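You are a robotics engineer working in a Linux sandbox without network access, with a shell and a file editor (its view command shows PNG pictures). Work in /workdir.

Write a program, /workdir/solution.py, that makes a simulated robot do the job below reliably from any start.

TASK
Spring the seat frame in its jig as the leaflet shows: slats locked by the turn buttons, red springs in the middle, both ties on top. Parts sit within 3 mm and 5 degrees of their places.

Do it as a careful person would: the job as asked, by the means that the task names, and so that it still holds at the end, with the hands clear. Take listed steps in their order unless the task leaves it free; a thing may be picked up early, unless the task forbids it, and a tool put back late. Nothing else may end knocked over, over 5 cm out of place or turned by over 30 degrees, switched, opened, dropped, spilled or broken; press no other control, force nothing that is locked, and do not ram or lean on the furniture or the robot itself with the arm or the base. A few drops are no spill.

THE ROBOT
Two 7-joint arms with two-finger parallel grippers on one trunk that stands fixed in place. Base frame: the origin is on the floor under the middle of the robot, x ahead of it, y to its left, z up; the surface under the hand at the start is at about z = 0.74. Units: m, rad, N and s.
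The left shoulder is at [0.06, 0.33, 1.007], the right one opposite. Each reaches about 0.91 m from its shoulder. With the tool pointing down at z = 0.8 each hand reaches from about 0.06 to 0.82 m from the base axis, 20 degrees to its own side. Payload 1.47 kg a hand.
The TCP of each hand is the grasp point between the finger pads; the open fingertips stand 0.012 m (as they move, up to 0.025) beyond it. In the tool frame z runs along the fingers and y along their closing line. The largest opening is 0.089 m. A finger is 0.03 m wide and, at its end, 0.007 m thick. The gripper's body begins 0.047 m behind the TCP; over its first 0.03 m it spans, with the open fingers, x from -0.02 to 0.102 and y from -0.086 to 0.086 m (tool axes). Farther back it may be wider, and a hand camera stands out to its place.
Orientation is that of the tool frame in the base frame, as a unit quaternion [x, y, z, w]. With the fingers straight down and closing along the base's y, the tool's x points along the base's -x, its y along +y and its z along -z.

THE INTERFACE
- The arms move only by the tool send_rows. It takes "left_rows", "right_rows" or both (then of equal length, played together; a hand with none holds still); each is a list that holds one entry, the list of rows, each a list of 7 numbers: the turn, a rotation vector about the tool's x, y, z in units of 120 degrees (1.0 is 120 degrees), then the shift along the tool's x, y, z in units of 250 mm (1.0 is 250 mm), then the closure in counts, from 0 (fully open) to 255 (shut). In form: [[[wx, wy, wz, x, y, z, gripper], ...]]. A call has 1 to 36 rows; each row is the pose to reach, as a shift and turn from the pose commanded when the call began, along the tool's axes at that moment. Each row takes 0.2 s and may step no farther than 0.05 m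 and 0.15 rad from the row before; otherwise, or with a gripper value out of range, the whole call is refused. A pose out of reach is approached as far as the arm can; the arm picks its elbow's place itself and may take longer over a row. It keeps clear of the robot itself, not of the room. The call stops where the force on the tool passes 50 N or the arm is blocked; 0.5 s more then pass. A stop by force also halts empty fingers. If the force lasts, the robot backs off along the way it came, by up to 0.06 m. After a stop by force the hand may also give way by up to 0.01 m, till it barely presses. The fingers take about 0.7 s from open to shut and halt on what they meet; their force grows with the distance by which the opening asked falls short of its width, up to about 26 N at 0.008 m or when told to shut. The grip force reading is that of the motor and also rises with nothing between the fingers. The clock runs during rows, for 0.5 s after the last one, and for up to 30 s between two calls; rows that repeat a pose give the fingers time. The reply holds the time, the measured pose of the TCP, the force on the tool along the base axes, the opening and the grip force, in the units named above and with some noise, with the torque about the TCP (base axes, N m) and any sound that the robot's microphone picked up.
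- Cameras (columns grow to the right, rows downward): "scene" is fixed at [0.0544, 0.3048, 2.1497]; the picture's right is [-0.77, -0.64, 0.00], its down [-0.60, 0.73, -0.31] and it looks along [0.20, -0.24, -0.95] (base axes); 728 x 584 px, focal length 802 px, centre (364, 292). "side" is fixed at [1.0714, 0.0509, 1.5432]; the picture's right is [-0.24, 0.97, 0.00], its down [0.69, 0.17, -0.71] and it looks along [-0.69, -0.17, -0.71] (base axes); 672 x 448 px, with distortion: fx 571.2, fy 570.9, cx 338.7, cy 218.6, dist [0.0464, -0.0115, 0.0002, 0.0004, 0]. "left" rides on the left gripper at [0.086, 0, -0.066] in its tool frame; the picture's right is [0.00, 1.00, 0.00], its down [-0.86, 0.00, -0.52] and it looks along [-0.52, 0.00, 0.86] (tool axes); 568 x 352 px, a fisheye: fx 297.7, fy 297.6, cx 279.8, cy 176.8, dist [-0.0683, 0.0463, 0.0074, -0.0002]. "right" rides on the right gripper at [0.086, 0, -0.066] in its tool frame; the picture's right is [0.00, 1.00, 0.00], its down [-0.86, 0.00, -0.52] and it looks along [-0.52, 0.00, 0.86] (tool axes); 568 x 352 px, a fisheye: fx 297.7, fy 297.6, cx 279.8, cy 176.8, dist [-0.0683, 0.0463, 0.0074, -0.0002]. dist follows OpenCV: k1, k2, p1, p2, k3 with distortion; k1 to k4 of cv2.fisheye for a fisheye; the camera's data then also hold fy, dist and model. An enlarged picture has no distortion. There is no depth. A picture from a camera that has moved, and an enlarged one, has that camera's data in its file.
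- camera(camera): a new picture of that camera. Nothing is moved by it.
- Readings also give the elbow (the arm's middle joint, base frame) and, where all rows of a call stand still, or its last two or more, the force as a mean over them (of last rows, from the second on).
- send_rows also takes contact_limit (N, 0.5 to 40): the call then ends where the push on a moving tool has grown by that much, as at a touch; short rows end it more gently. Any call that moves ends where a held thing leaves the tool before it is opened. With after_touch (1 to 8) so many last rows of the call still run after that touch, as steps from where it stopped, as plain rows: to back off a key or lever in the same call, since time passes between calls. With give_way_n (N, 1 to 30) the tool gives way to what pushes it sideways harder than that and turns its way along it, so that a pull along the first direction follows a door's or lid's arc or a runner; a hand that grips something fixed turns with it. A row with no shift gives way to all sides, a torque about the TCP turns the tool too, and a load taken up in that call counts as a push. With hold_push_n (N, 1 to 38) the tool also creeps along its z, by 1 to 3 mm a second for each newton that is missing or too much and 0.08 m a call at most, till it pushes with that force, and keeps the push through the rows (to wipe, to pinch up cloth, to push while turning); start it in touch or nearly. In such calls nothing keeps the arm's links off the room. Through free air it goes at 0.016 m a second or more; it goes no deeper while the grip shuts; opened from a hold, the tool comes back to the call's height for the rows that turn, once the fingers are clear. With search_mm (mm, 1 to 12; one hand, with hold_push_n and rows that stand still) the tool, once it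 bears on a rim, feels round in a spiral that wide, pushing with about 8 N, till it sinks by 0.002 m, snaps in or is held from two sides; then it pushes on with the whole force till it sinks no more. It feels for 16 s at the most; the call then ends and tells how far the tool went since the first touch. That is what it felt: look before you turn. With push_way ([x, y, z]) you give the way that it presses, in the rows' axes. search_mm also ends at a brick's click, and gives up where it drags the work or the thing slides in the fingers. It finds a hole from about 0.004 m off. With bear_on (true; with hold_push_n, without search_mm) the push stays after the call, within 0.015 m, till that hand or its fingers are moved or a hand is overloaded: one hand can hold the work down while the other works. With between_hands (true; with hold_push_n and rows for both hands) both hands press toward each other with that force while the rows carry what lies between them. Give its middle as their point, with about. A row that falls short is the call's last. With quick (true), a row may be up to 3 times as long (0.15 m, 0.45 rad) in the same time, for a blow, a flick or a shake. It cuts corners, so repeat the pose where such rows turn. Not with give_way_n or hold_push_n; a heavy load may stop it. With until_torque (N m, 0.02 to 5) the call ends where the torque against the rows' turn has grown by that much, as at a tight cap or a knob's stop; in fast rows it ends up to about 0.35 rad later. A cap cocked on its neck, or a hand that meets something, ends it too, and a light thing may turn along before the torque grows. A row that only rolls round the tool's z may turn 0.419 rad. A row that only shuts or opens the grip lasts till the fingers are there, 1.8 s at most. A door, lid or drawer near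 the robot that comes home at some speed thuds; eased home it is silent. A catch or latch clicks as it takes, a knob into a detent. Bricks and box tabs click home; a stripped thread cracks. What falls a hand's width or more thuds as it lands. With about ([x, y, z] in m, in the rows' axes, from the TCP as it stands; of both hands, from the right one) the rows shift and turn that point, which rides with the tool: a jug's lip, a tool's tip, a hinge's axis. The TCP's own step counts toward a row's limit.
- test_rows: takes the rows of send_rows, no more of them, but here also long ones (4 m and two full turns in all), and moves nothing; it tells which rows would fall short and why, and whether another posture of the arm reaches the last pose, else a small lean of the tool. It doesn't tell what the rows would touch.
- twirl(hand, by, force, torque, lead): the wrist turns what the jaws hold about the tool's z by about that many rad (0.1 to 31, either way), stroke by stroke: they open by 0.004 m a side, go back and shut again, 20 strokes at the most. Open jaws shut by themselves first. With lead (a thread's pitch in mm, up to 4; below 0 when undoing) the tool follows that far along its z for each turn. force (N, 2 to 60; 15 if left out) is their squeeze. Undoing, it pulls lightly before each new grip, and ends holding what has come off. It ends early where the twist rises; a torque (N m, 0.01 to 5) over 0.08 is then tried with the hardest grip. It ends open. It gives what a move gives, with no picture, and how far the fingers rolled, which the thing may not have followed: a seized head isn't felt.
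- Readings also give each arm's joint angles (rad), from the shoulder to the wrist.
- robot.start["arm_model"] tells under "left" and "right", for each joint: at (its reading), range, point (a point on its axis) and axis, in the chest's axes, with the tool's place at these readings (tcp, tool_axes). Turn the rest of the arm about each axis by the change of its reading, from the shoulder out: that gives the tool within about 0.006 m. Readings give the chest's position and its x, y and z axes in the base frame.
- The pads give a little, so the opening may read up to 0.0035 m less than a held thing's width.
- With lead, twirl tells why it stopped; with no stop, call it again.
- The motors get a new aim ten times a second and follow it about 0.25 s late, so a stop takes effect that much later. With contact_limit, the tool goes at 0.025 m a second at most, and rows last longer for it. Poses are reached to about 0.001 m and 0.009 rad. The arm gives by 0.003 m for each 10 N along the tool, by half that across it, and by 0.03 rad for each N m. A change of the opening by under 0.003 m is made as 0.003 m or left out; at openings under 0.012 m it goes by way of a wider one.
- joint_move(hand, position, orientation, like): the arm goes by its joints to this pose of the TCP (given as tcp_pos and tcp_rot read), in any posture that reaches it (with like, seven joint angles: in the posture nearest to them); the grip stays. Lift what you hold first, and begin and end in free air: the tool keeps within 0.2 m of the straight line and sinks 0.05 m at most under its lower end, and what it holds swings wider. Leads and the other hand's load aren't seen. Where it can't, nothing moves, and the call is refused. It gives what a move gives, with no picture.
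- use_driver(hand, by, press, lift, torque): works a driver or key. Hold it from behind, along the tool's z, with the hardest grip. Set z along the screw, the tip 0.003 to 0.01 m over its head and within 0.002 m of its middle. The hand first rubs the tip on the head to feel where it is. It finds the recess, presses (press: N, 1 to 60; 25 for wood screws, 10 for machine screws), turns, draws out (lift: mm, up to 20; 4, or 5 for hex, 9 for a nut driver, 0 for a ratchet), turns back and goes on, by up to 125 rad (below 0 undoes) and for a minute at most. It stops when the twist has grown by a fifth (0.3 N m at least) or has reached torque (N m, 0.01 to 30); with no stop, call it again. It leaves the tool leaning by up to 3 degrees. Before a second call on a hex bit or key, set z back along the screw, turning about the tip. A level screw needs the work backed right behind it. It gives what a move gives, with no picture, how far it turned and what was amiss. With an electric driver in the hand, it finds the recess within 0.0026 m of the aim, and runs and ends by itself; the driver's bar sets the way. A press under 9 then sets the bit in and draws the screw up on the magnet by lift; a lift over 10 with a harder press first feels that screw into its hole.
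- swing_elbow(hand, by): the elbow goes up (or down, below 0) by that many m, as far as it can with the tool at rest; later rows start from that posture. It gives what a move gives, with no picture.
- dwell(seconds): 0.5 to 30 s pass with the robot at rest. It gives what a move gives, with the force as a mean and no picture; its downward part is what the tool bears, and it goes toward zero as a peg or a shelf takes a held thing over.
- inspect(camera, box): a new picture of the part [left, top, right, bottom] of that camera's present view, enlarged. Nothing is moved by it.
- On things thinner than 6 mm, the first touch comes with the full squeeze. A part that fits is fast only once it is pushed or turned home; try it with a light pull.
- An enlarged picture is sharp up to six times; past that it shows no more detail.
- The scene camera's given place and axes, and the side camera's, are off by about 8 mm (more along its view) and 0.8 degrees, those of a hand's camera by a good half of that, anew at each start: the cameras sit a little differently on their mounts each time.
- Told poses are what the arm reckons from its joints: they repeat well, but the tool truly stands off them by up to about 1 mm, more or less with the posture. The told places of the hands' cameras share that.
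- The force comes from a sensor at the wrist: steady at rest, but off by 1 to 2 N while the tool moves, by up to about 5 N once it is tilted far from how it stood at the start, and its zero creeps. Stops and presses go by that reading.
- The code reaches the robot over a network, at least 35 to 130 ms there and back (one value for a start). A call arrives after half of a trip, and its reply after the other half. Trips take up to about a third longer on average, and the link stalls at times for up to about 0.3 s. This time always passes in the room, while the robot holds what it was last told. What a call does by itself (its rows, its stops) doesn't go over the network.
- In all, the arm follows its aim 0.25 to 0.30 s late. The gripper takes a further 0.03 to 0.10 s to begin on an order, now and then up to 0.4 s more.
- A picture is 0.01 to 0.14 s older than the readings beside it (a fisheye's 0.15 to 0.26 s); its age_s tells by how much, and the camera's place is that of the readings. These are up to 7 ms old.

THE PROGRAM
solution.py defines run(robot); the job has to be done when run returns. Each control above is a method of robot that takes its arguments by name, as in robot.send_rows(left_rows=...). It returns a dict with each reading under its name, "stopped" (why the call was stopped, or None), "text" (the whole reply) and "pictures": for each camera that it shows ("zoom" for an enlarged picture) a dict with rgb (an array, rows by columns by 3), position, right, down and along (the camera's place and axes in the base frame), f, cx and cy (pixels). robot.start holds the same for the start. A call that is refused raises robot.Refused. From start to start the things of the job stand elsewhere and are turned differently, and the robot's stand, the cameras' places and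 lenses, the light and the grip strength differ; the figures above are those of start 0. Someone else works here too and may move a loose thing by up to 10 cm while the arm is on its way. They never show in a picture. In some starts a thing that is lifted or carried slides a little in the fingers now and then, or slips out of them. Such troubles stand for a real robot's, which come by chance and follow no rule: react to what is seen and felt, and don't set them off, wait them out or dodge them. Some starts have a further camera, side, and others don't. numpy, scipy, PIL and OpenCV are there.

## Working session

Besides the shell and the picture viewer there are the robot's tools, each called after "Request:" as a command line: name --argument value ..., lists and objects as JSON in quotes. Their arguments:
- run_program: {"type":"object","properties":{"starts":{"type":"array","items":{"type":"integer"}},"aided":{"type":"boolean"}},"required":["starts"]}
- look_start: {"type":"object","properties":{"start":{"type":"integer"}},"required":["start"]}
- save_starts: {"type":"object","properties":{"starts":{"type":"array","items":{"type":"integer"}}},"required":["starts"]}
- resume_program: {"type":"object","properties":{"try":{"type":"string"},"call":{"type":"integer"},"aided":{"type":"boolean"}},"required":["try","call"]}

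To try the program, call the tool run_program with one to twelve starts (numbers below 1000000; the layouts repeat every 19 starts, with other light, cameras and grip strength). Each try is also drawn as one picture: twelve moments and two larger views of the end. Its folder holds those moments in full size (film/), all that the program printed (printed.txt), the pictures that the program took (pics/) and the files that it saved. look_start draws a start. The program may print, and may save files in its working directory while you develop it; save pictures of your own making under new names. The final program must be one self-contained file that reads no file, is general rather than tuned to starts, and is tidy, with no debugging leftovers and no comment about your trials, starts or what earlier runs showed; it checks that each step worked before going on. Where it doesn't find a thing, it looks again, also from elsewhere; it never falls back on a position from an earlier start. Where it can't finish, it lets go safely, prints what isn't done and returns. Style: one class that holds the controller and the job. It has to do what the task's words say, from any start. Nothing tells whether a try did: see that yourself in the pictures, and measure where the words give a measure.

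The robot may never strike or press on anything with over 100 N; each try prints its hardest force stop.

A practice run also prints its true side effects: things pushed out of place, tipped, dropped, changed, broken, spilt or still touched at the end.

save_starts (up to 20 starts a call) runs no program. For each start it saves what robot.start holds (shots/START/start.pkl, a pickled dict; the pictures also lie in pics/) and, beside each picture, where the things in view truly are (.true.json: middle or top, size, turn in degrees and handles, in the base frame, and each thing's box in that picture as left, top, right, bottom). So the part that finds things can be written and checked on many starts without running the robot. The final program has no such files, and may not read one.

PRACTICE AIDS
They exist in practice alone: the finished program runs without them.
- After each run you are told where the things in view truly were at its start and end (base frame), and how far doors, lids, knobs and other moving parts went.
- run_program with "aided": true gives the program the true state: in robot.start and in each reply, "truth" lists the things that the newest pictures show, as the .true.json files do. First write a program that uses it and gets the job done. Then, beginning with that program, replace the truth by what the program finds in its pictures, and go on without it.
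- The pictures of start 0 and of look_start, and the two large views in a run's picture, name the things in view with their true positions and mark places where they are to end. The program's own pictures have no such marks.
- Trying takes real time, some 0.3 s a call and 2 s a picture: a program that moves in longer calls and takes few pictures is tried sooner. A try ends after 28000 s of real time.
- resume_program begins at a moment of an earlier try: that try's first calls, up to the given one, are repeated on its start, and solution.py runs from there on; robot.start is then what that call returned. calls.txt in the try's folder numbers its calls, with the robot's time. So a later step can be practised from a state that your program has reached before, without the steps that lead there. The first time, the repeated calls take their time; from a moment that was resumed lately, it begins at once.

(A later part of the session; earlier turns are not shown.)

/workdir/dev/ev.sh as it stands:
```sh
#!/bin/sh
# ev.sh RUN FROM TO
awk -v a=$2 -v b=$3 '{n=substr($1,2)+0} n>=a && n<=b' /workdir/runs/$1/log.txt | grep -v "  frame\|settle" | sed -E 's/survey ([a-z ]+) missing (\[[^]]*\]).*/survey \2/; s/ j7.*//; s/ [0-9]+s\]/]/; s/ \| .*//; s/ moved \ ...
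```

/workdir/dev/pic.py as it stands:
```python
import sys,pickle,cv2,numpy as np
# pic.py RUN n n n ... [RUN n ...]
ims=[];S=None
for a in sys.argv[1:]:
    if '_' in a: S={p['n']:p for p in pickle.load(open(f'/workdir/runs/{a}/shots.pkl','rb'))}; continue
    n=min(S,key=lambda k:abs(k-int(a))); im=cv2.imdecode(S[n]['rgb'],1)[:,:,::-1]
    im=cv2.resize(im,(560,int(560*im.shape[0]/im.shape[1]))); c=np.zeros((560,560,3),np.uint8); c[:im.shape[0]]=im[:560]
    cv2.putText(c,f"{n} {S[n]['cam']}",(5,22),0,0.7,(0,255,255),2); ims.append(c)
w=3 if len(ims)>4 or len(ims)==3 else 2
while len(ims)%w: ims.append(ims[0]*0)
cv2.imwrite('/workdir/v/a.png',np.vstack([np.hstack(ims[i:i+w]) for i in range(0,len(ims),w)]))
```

View /workdir/v/a.png

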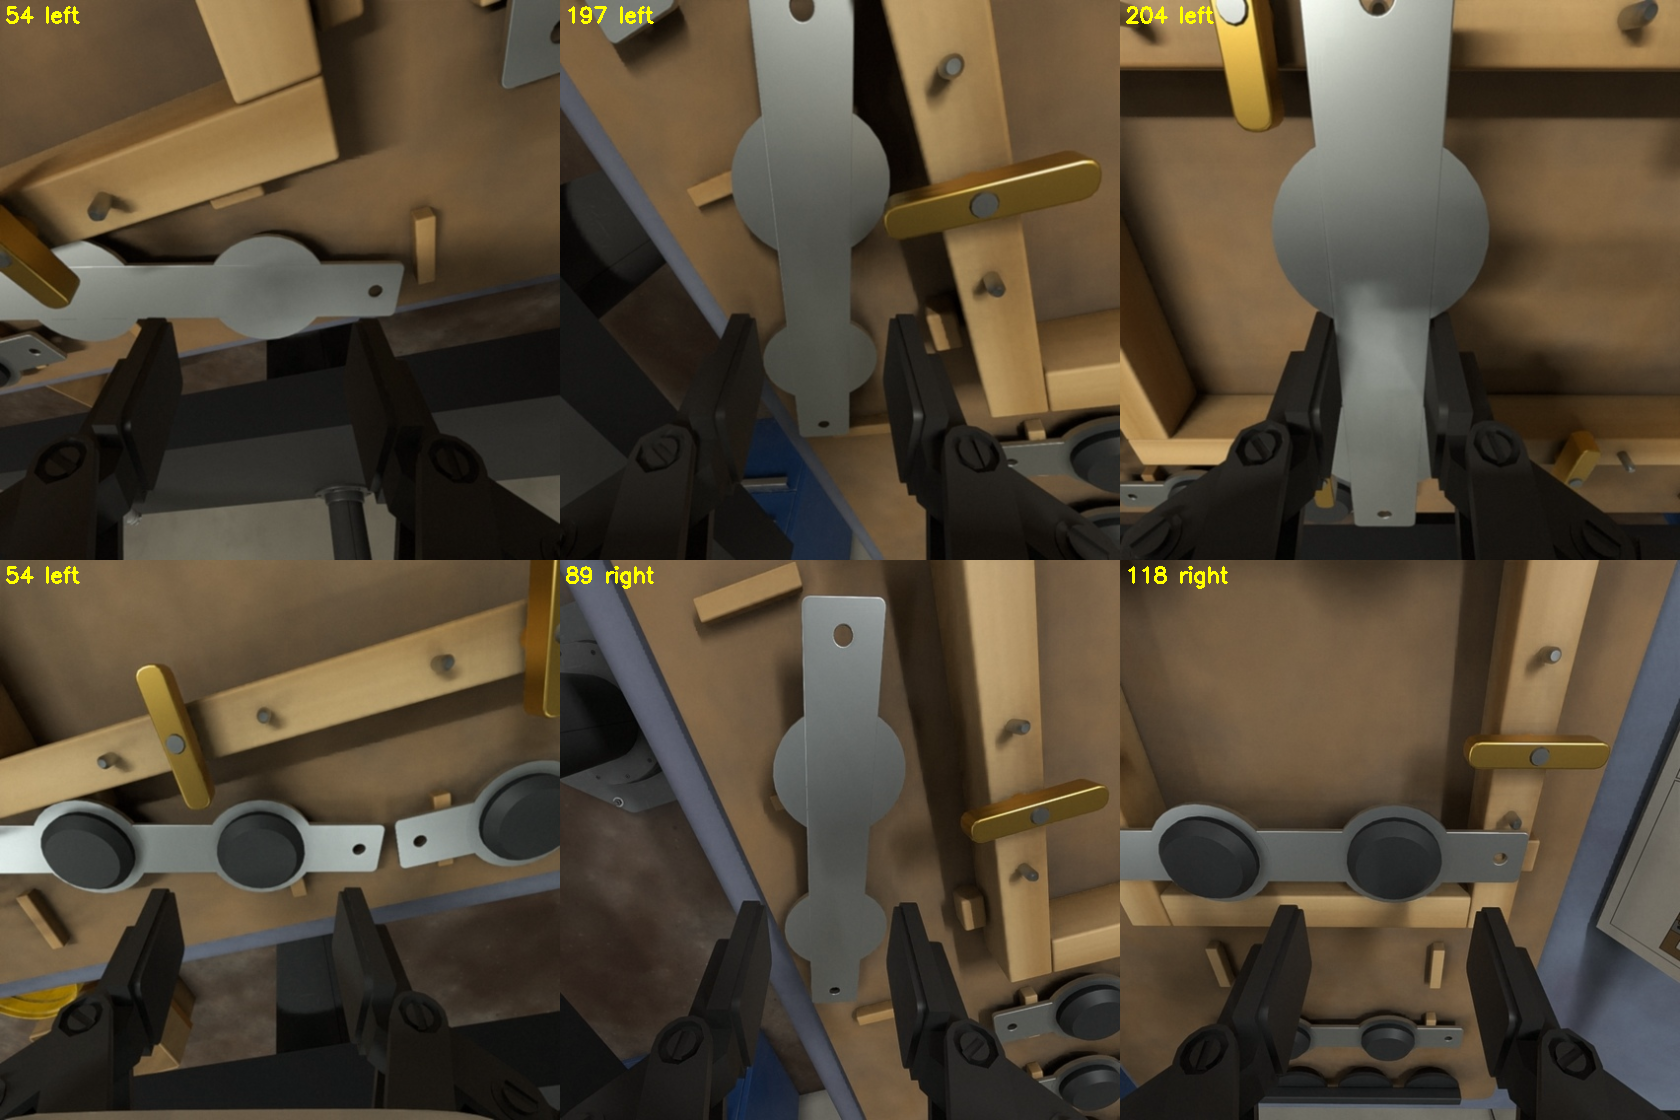

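```bash
cd /workdir && dev/ev.sh 026_start0 84 175 | grep -v "survey"; echo ...; dev/ev.sh 026_start0 318 400 | grep -v "survey"; echo; dev/ev.sh 026_start10 692 890 | grep "PICK\|##\|aside\|DROP\|install\|forgot"
```

```text
[85] PICK left slat (-97.4 125.8 -2.8 y152.8 t0.2)  pitch 0 span 43
[88]   locate (-97.8 126.2 -0.7 y152.8 t0.1) 0.95 0.95 seen 0.91
[90]   approach True [0.3 -0.9 3.2 6.1 1.4 -0.2]
[92]   gripped w 0.0428 held [0.2 42.0 27.4]
[92]  install (0.0 93.0 0.0 y0.0 t0.0)
[93] STOP stopped in row 6 (left hand): the held thing left the tool; the commanded pose is now the measured one
[93] ## Setback: a slat slipped out of the fingers
[99] PICK left slat (-77.8 129.2 -3.5 y155.8 t0.4)  pitch 0 span 43
[102]   locate (-78.7 129.7 -0.8 y155.7 t0.3) 0.98 0.98 seen 0.86
[104]   approach False [0.2 -0.5 1.5 -2.8 0.6 1.4]
[105]   no grip 0.0
[107] ## Setback: the fingers did not get hold of a slat
[113]   forgot slat (-78.7 129.5 -0.5 y155.8 t0.3) 0.25/2.7
[113] PICK left slat (-62.8 121.8 -7.2 y156.6 t14.9)  pitch 15 span 43
[116]   locate (-63.9 122.2 -3.7 y156.6 t15.5) 0.98 0.98 seen 0.86
[118]   approach True [0.2 -0.2 3.5 1.7 -2.9 -3.7]
[120]   gripped w 0.0428 held [0.8 -42.0 27.8]
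[120]  install (0.0 93.0 0.0 y0.0 t0.0)
[120] DROP slat row 6 (-20.1 116.1 37.0 y172.2 t5.1)
[121] ## Setback: let fall
[127] PICK left slat (-27.1 116.2 -12.7 y173.7 t12.9)  pitch 13 span 43
[130]   locate (-28.3 117.3 -8.4 y173.7 t13.5) 0.94 0.94 seen 0.92
[132]   approach True [0.2 0.3 3.4 -1.9 4.0 -2.2]
[134]   gripped w 0.0428 held [0.9 42.0 28.0]
[134]  install (0.0 93.0 0.0 y0.0 t0.0)
[137]   load True 0.64 0.28 seen 0.61
[140]   approach True [0.2 -0.1 1.9 -0.2 2.3 1.5]
[144]   locate (0.1 93.2 -0.6 y-179.8 t0.1) 0.93 0.93 seen 0.86
[144]   released (0.1 93.1 -0.2 y-179.9 t0.1)
[144] PICK right slat (-5.5 -224.5 -20.9 y-0.2 t0.3)  pitch 0 span 28
[149]   locate (-5.4 -224.4 -22.7 y0.0 t0.1) 0.98 0.98 seen 0.99
[151]   approach False [-0.4 0.6 -0.2 -6.0 5.9 -2.0]
[152]   gripped w 0.0281 held [-0.3 0.0 17.9]
[152]  install (0.0 -31.0 0.0 y0.0 t0.0)
[153] STOP stopped in row 7 (right hand): the held thing left the tool; the commanded pose is now the measured one
[153] ## Setback: a slat slipped out of the fingers
[159] PICK right slat (-5.9 -191.6 -16.7 y179.9 t10.6)  pitch 11 span 43
[162]   locate (-5.3 -192.6 -20.0 y-179.9 t10.7) 1.00 1.00 seen 0.92
[164]   approach True [-0.4 -1.0 3.2 -2.3 -0.9 2.0]
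[166]   gripped w 0.0428 held [-0.1 42.0 27.7]
[166]  install (0.0 -31.0 0.0 y0.0 t0.0)
[169]   load True 0.62 0.48 seen 0.65
[174]   approach True [0.4 -0.0 1.5 2.8 4.6 4.4]
...
[318]   locate (-41.8 30.7 40.3 y-58.2 t0.0) 0.73 0.72 seen 1.00
[318]   released (-41.9 31.3 40.1 y-58.1 t0.1)
[318] PICK right red (1.7 37.8 18.3 y-174.2 t67.0)  pitch 45 span 52
[323]   locate (2.2 38.1 19.6 y-171.9 t68.0) 0.81 0.81 seen 1.00
[325]   approach True [-3.2 -3.9 51.9 -10.3 7.8 -5.5]
[328] ## Setback: the fingers did not get hold of a red
[334]   forgot red (-42.4 -31.2 40.1 y32.3 t0.1) 0.24/2.6
[334] PICK right red (-37.2 -24.0 43.8 y62.2 t11.6)  pitch 12 span 52
[337]   locate (-40.0 -20.6 53.8 y65.3 t11.7) 0.75 0.75 seen 1.00
[339]   approach False [-0.4 0.5 -0.2 -0.6 1.1 -4.4]
[341]   approach False [0.1 -0.3 -0.9 0.0 -0.0 0.0]
[341]   gripped w 0.0515 held [-0.4 0.0 41.6]
[341]  install (-42.0 -31.0 40.5 y0.0 t0.0)
[341] DROP red row 13 (-42.0 -31.0 64.5 y60.0 t0.0)
[342] ## Setback: let fall
[348] PICK right red (2.0 38.3 19.5 y-171.8 t67.9)  pitch 0 span 52
[351]   locate (2.8 38.1 19.5 y-170.1 t68.1) 0.71 0.70 seen 1.00
[353]   approach True [0.9 1.3 30.1 -0.4 2.8 2.2]
[356] ## Setback: the fingers did not get hold of a red
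[362] PICK right red (2.4 38.4 19.4 y-169.9 t68.1)  pitch 0 span 52
[365]   locate (1.9 37.9 19.9 y-173.4 t67.3) 0.84 0.83 seen 1.00
[367]   approach True [0.3 0.5 40.9 1.8 -7.0 9.3]
[370] ## Setback: the fingers did not get hold of a red
[376]   forgot red (2.1 38.7 20.0 y-173.3 t67.3) 0.37/1.6
[376] PICK left red (3.6 37.6 23.3 y-173.4 t73.4)  pitch 17 span 75
[379]   locate (4.8 36.6 20.3 y-172.9 t73.4) 0.80 0.79 seen 1.00
[381]   approach False [-0.2 0.3 0.4 5.2 -0.4 3.4]
[382]   gripped w 0.0749 held [0.0 -0.0 24.8]
[382]  aside (95.0 320.0 7.5 y-90.0 t0.0) slant 90
[386]   load True 0.86 0.85 seen 0.91
[388]   approach True [0.5 0.3 2.4 1.8 -4.2 -1.6]
[396] PICK right red (59.5 188.4 0.3 y131.0 t65.5)  pitch 45 span 52
[399]   locate (56.7 190.0 7.7 y130.3 t65.4) 0.87 0.85 seen 1.00

[693]  install (42.0 -93.0 40.5 y0.0 t0.0)
[693] DROP blue row 12 (103.6 69.2 98.5 y6.6 t0.2)
[694] ## Setback: let fall
[700] PICK right blue (168.4 133.9 -14.9 y121.5 t80.4)  pitch 45 span 52
[702] ## Setback: the right arm fell short
[703] ## Setback: the right arm fell short
[709]   forgot blue (-41.6 -92.0 39.7 y-148.3 t0.0) 0.04/1.1
[709]   forgot red (42.3 -31.0 40.3 y71.3 t0.3) 0.17/2.0
[709]   forgot red (42.3 31.4 40.2 y-118.3 t0.0) 0.01/1.4
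[713] PICK left red (1.7 -4.7 36.6 y-129.8 t15.9)  pitch 16 span 52
[719]  install (42.0 31.0 40.5 y0.0 t0.0)
[729] PICK right red (51.1 -62.7 33.7 y69.1 t26.5)  pitch 27 span 52
[737]  install (42.0 -31.0 40.5 y0.0 t0.0)
[754] PICK left blue (168.4 133.9 -14.9 y121.5 t80.4)  pitch 0 span 52
[761]  aside (55.0 280.0 7.5 y-45.0 t0.0) slant 80
[777] PICK left blue (57.6 279.8 -9.9 y-140.7 t89.2)  pitch 45 span 52
[783]  aside (35.0 310.0 7.5 y0.0 t0.0) slant 45
[796] PICK left blue (43.1 292.8 4.1 y-50.0 t0.2)  pitch 0 span 52
[802]  install (42.0 93.0 40.5 y0.0 t0.0)
[812] PICK left blue (-136.3 -259.7 -8.8 y-44.0 t89.7)  pitch 45 span 52
[818]  aside (-135.0 -260.0 7.5 y0.0 t0.0) slant 45
[831] PICK right blue (-148.1 -274.0 4.6 y133.1 t0.2)  pitch 0 span 52
[837]  install (-42.0 -93.0 40.5 y0.0 t0.0)
[846] PICK right blue (-144.3 278.6 -7.4 y-53.6 t89.7)  pitch 45 span 52
[852]  aside (-155.0 -250.0 7.5 y0.0 t0.0) slant 45
[866] PICK right blue (-156.0 -234.3 4.6 y45.8 t0.1)  pitch 0 span 52
[872]  install (42.0 -93.0 40.5 y0.0 t0.0)
```

```bash
cd /workdir && grep -a "TEXT" runs/026_start10/log.txt runs/017_start18/log.txt | cut -c1-420; grep -rn "test_rows" dev/*.py | head -5; sed -n 700,704p runs/026_start10/calls.txt; python3 dev/pic.py 026_start10 698 699 707 708
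```

```text
runs/017_start18/log.txt:[417 828s] TEXT t: 833.3 left_tcp_pos: [0.1998, 0.6202, 1.0799] left_tcp_rot: [1.0, 0.001, -0.002, 0.0] left_contact_force: [-1.0, 0.4, -0.7] left_moment: [-0.03, -0.14, 0.02] left_grip_width: 0.0656 left_finger_force: 0.1 left_joint angles: [-1.063, -0.529, -0.042, 2.206, -0.023, 1.466, -1.096] left_elbow: [0.0081
700 1490.0 s inspect
701 1497.8 s send_rows
702 1499.7 s send_rows
703 1505.6 s send_rows
704 1507.8 s send_rows
```

View /workdir/v/a.png

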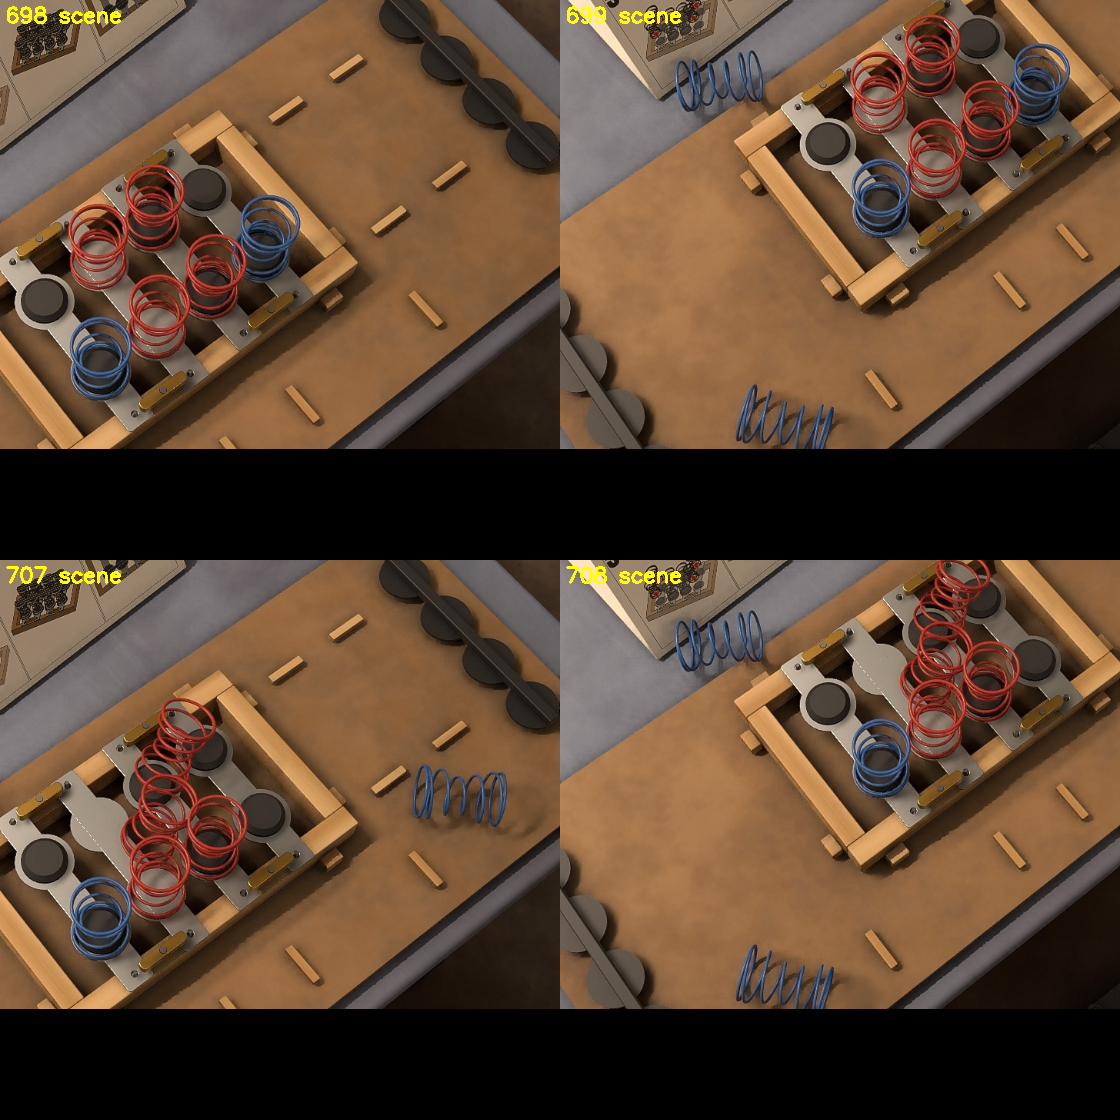

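```bash
cd /workdir && wc -l dev/p*.py dev/debug.py dev/drop.py && cat build.sh && cat dev/p0_head.py dev/p1_shapes.py
```

```text
   74 dev/p0_head.py
  218 dev/p1_shapes.py
  294 dev/p2_fit.py
  191 dev/p3_hand.py
  705 dev/p4_job.py
   11 dev/pic.py
   74 dev/debug.py
   19 dev/drop.py
 1586 total
#!/bin/sh
cd /workdir
cat dev/p0_head.py dev/p1_shapes.py dev/p2_fit.py dev/p3_hand.py dev/p4_job.py > solution.py
[ "$1" = final ] || cat dev/debug.py >> solution.py
[ "$1" = drop ] && cat dev/drop.py >> solution.py
[ "$1" = resume ] && python3 dev/mkresume.py $2 $3 $4 && cat dev/resume.py >> solution.py
python3 -c "import solution"
"""Springs a seat frame in its jig: slats, turn buttons, red springs, blue springs, ties.

Parts are found in the overhead picture, measured again by the hand cameras just before
they are gripped and just before they are set down, and lowered under a force limit.
Poses are 4 x 4 matrices in the base frame; lengths are metres, angles radians.
"""
from itertools import product
from types import SimpleNamespace as Record

import cv2
import numpy as np
from scipy.optimize import least_squares, linear_sum_assignment
from scipy.spatial.transform import Rotation

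MM = 0.001
DEG = np.pi / 180
UP = np.array([0.0, 0.0, 1.0])


# ---------------------------------------------------------------- poses

def pose(position=(0, 0, 0), turn=(0, 0, 0)):
    """The pose with this position and this rotation vector."""
    return nudge(np.array([*position, *turn], float))


def flat(x=0.0, y=0.0, z=0.0, yaw=0.0):
    """A level pose."""
    return pose((x, y, z), (0, 0, yaw))


def nudge(step):
    """The pose of a six-vector (shift, then rotation vector), or the poses of many."""
    matrix = np.tile(np.eye(4), step.shape[:-1] + (1, 1))
    matrix[..., :3, :3], matrix[..., :3, 3] = Rotation.from_rotvec(step[..., 3:]).as_matrix(), step[..., :3]
    return matrix


def gap(first, second):
    """The six-vector that leads from one pose to another, in the first one's axes."""
    between = np.linalg.inv(first) @ second
    return np.r_[between[:3, 3], Rotation.from_matrix(between[:3, :3]).as_rotvec()]


def carry(matrix, points):
    return np.asarray(points) @ matrix[:3, :3].T + matrix[:3, 3]


def heading(matrix):
    return np.arctan2(matrix[1, 0], matrix[0, 0])


def lean(matrix):
    """How far a pose's z axis leans from the vertical."""
    return np.arccos(np.clip(matrix[2, 2], -1, 1))


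def wrap(angle, period=2 * np.pi):
    return (angle + period / 2) % period - period / 2


def apart(first, second):
    """The horizontal distance between two poses."""
    return np.linalg.norm(first[:2, 3] - second[:2, 3])


def raised(matrix, by):
    return flat(z=by) @ matrix


def spread(shift_mm, turn_deg):
    """Six standard deviations from millimetres and degrees (one value or three of each)."""
    return np.r_[np.ones(3) * shift_mm * MM, np.ones(3) * turn_deg * DEG]


# ---------------------------------------------------------------- the things of the job
# Jig axes: the origin is the middle of the seat frame's top face, x runs along the slats.
# A slat's and a tie's origin is the middle of its underside, x along it; a spring's is its
# middle, z along its axis.

TABLE_HEIGHT = 0.74
TABLE, BOARD = -42 * MM, -30 * MM
BOARD_CORNERS = np.array([[-205, -440], [155, 440]]) * MM
FRAME_HALF = np.array([101.8, 161.8]) * MM
RAIL = 21.7 * MM
PIN_X, BOSS_X = 91 * MM, 42 * MM
SLAT_Y = np.array([-93, -31, 31, 93]) * MM
BUTTONS = list(product((-PIN_X, PIN_X), (62 * MM, -62 * MM)))
BUTTON_TOP, LOCKED = 14.3 * MM, np.pi / 2
PLATE, PLUG, BOSS_RADIUS = 3 * MM, 9 * MM, 21.3 * MM
SPRING_HALF, SPRING_RADIUS, WIRE = 37.5 * MM, 26 * MM, 1.5 * MM

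STEEL, DARK, WOOD, BRASS, PIVOT, BLACK, RED, BLUE, CONTRAST = range(9)


def colour_channels(rgb):
    """For each material a picture in which it is brighter than what usually surrounds it.

    The last keeps all three colours, with the shadows lifted, for edges of any contrast.
    """
    red, green, blue = cv2.split(rgb)
    low, high = rgb.min(2), rgb.max(2)
    brass = 0.5 * (red + green) - 1.5 * blue
    return [1.5 * low - high, -0.4 * (red + green + blue), 0.5 * (red + green), brass, -brass,
            20 * (0.65 * np.sqrt(low) - np.sqrt(high)), red - green - np.maximum(green - blue, 2 * (blue - green)),
            blue - red, 20 * np.sqrt(rgb)]


def circle(x, y, radius, count):
    """Points on a circle and their outward normals."""
    angle = (np.arange(count) + 0.5) * 2 * np.pi / count
    normals = np.c_[np.cos(angle), np.sin(angle)]
    return normals * radius + (x, y), normals


def oblong(half_x, half_y, step, corner):
    """Points on a rectangle's sides, short of its corners, and their outward normals."""
    points, normals = [], []
    for normal, depth, half in (((1, 0), half_x, half_y), ((0, 1), half_y, half_x)):
        along = np.linspace(corner - half, half - corner, max(2, int(2 * (half - corner) / step) + 1))
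        for sign in (1, -1):
            out = sign * np.array(normal, float)
            points += [out * depth + np.array(normal[::-1]) * t for t in along]
            normals += [out] * len(along)
    return np.array(points), np.array(normals)


def wall(outline, foot, top, channel, keep=None, hollow=False, far_only=False, fine=False):
    """Samples of an upright wall: top and foot, outward normal, and the channel it shows in.

    A wall that is far_only makes a clear edge only where it faces away from the camera;
    a fine one is too small to search for.
    """
    points, normals = outline
    if keep is not None:
        points, normals = points[keep(points)], normals[keep(points)]
    ones = np.ones(len(points))
    return Record(top=np.c_[points, top * ones], foot=np.c_[points, foot * ones],
                  out=np.c_[-normals if hollow else normals, 0 * ones], channel=np.full(len(points), channel),
                  far_only=np.full(len(points), far_only), fine=np.full(len(points), fine))


def joined(walls):
    return Record(**{key: np.concatenate([vars(w)[key] for w in walls]) for key in vars(walls[0])})


def placed(walls, matrix):
    return Record(**{**vars(walls), "top": carry(matrix, walls.top), "foot": carry(matrix, walls.foot),
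                     "out": walls.out @ matrix[:3, :3].T})


def slat_model():
    walls = [wall(oblong(102 * MM, 14 * MM, 4 * MM, 3 * MM), PLATE, PLATE, STEEL,
                  keep=lambda p: abs(abs(p[:, 0]) - BOSS_X) > 25 * MM)]
    for side in (-1, 1):
        walls += [wall(circle(side * BOSS_X, 0, 27 * MM, 40), PLATE, PLATE, STEEL,
                       keep=lambda p: abs(p[:, 1]) > 16 * MM),
                  wall(circle(side * BOSS_X, 0, BOSS_RADIUS, 32), PLATE, 7.2 * MM, DARK),
                  wall(circle(side * PIN_X, 0, 3 * MM, 10), PLATE, PLATE, STEEL, hollow=True, fine=True)]
    return joined(walls)


def tie_model(close):
    """A tie's four black discs. Close up it may shine, so any edge counts, and its rib shows too."""
    discs = [wall(circle(x, 0, SPRING_RADIUS, 36), PLUG, PLUG + PLATE, CONTRAST if close else BLACK,
                  keep=lambda p: abs(p[:, 1]) > 9 * MM) for x in SLAT_Y]
    rib = wall(oblong(118 * MM, 5.7 * MM, 8 * MM, 2 * MM), 21.7 * MM, 21.7 * MM, CONTRAST)
    return joined(discs + [rib] * close)


def pivot_model():
    return wall(circle(0, 0, 2.8 * MM, 14), BUTTON_TOP, 15 * MM, PIVOT, fine=True)


def button_model():
    return joined([wall(oblong(24.6 * MM, 4.7 * MM, 4 * MM, 3.5 * MM), 3.5 * MM, BUTTON_TOP, BRASS), pivot_model()])


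def frame_model(button_angles, slats):
    """The frame's rails, pins and buttons (at an angle of None, the pivot alone), less what slats hide."""
    def bare(points):
        covered = [(y, 12 * MM) for _, y in BUTTONS] + [(y, 17 * MM) for y in slats]
        return np.all([abs(points[:, 1] - y) > half for y, half in covered], axis=0)

    walls = [wall(oblong(*half, 10 * MM, 6 * MM), BOARD, -1.3 * MM, WOOD, bare, hollow, far_only=True)
             for half, hollow in ((FRAME_HALF, False), (FRAME_HALF - RAIL, True))]
    walls += [wall(circle(x, y, 1.3 * MM, 8), 8.2 * MM, 8.4 * MM, STEEL, fine=True)
              for x, y in product((-PIN_X, PIN_X), SLAT_Y) if y not in slats]
    walls += [placed(pivot_model(), flat(x, y)) if angle is None else placed(button_model(), flat(x, y, 0, -angle))
              for (x, y), angle in zip(BUTTONS, button_angles)]
    return joined(walls)


def spring_model(channel):
    """Points and tangents along a spring's wire: an hourglass coil between two rings."""
    def coil(t):
        angle = np.pi * (4.5 * t + 0.5)
        radius = np.interp(abs(t), [0, 0.25, 0.5, 0.75], [16.8, 18.4, 22.4, 24.5]) * MM
        return np.c_[radius * np.cos(angle), radius * np.sin(angle), (SPRING_HALF - WIRE) * t]

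    t = np.linspace(-0.93, 0.93, 130)
    ring, out = circle(0, 0, SPRING_RADIUS - WIRE, 36)
    rings = [np.c_[ring, np.full(len(ring), side * (SPRING_HALF - WIRE))] for side in (-1, 1)]
    around = np.c_[-out[:, 1], out[:, 0], np.zeros(len(ring))]
    tangent = np.r_[coil(t + 1e-4) - coil(t), around, around]
    return Record(wire=np.vstack([coil(t), *rings]), channel=channel,
                  tangent=tangent / np.linalg.norm(tangent, axis=1, keepdims=True))


def solid(drums):
    """Points that fill upright drums, each given as x, y, radius, foot and top."""
    points = []
    for x, y, radius, foot, top in drums:
        for z in np.linspace(foot, top, int((top - foot) / (5 * MM)) + 2):
            for r in np.arange(radius, 0, -4 * MM) if z in (foot, top) else [radius]:
                ring = circle(x, y, r, int(2 * np.pi * r / (4 * MM)) + 1)[0]
                points.append(np.c_[ring, np.full(len(ring), z)])
    return np.vstack(points)


def spring_kind(name, channel, rows):
    model = spring_model(channel)
    return Record(name=name, model=model, close_model=model, slack=3 * MM, pitch=0, round=True,
                  width=2 * SPRING_RADIUS,
                  body=solid([(0, 0, SPRING_RADIUS, -SPRING_HALF, SPRING_HALF)]), base=-SPRING_HALF,
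                  grip_top=SPRING_HALF, bite=18 * MM, gap=7 * MM, entry=9 * MM,
                  sure=0.6, sigma=spread((4, 4, 2), (4, 4, 30)),
                  places=[flat(x, y, PLATE + SPRING_HALF) for y in rows for x in (BOSS_X, -BOSS_X)])


# A kind of part is gripped `bite` deep below `grip_top` across its `width`, by fingers that
# open by `gap` a side. `base` is its lowest height; it sinks by `entry` into its place.
# A match above `sure` needs no second search; `sigma` is how far a first guess may be off.
# Hand cameras search for `close_model` with this `slack`. Its outline repeats at `pitch`.
SLAT = Record(name="slat", model=slat_model(), close_model=slat_model(), slack=3 * MM, pitch=2 * BOSS_X,
              round=False, width=28 * MM, base=0.0,
              body=solid([(x, 0, 14 * MM, 0, PLATE) for x in np.linspace(-89, 89, 16) * MM]
                         + [(x, 0, r, 0, z) for x in (-BOSS_X, BOSS_X)
                            for r, z in ((27 * MM, PLATE), (BOSS_RADIUS, 12 * MM))]),
              grip_top=PLATE, bite=9.5 * MM, gap=7 * MM, entry=10 * MM,
              sure=0.85, sigma=spread(5, (8, 3, 4)), places=[flat(0, y) for y in SLAT_Y])
RED_SPRING = spring_kind("red spring", RED, SLAT_Y[[1, 2]])
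BLUE_SPRING = spring_kind("blue spring", BLUE, SLAT_Y[[0, 3]])
TIE = Record(name="tie", model=tie_model(False), close_model=tie_model(True), slack=2 * MM, pitch=62 * MM,
             round=False, width=12 * MM, base=0.0,
             body=solid([(x, 0, 6 * MM, PLUG, 22 * MM) for x in np.linspace(-113, 113, 39) * MM]
                        + [(x, 0, SPRING_RADIUS, 0, PLUG + PLATE) for x in SLAT_Y]),
             grip_top=22 * MM, bite=9 * MM, gap=8 * MM, entry=PLUG,
             sure=0.8, sigma=spread(5, (8, 3, 4)),
             places=[flat(x, 0, PLATE + 2 * SPRING_HALF - PLUG, np.pi / 2) for x in (BOSS_X, -BOSS_X)])
KINDS = [SLAT, RED_SPRING, BLUE_SPRING, TIE]


class Part:
    """One loose or seated part, with its last known pose."""

    def __init__(self, kind, matrix):
        self.kind, self.pose = kind, matrix

    def cloud(self):
        return carry(self.pose, self.kind.body)


def upright(kind, matrix):
    """A spring is the same either way up: the one of its two poses whose axis points up."""
    return matrix @ pose(turn=(0, np.pi, 0)) if kind.round and matrix[2, 2] < 0 else matrix


def aligned(kind, place, matrix):
    """The place turned about its axis, as the part's symmetry allows, to lie nearest to the pose."""
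    turn = heading(np.linalg.inv(place) @ matrix)
    return place @ flat(yaw=turn if kind.round else np.pi * round(turn / np.pi))


def sits_at(part, place):
    error = gap(aligned(part.kind, place, part.pose), part.pose)
    return np.hypot(*error[:2]) < 2.5 * MM and abs(error[2]) < 2.3 * MM and np.linalg.norm(error[3:]) < 4 * DEG


def is_seated(part):
    return any(sits_at(part, place) for place in part.kind.places)


def is_astray(part):
    """Whether a part lies over the frame without sitting in a place of its own."""
    over_frame = np.all(abs(part.cloud()[:, :2]) < FRAME_HALF, axis=1)
    return over_frame.any() and not is_seated(part)


def lies_over(upper, lower):
    nearest = np.linalg.norm(upper.cloud()[:, :2] - lower.pose[:2, 3], axis=1).min()
    return upper.pose[2, 3] > lower.pose[2, 3] + 15 * MM and nearest < 15 * MM
```

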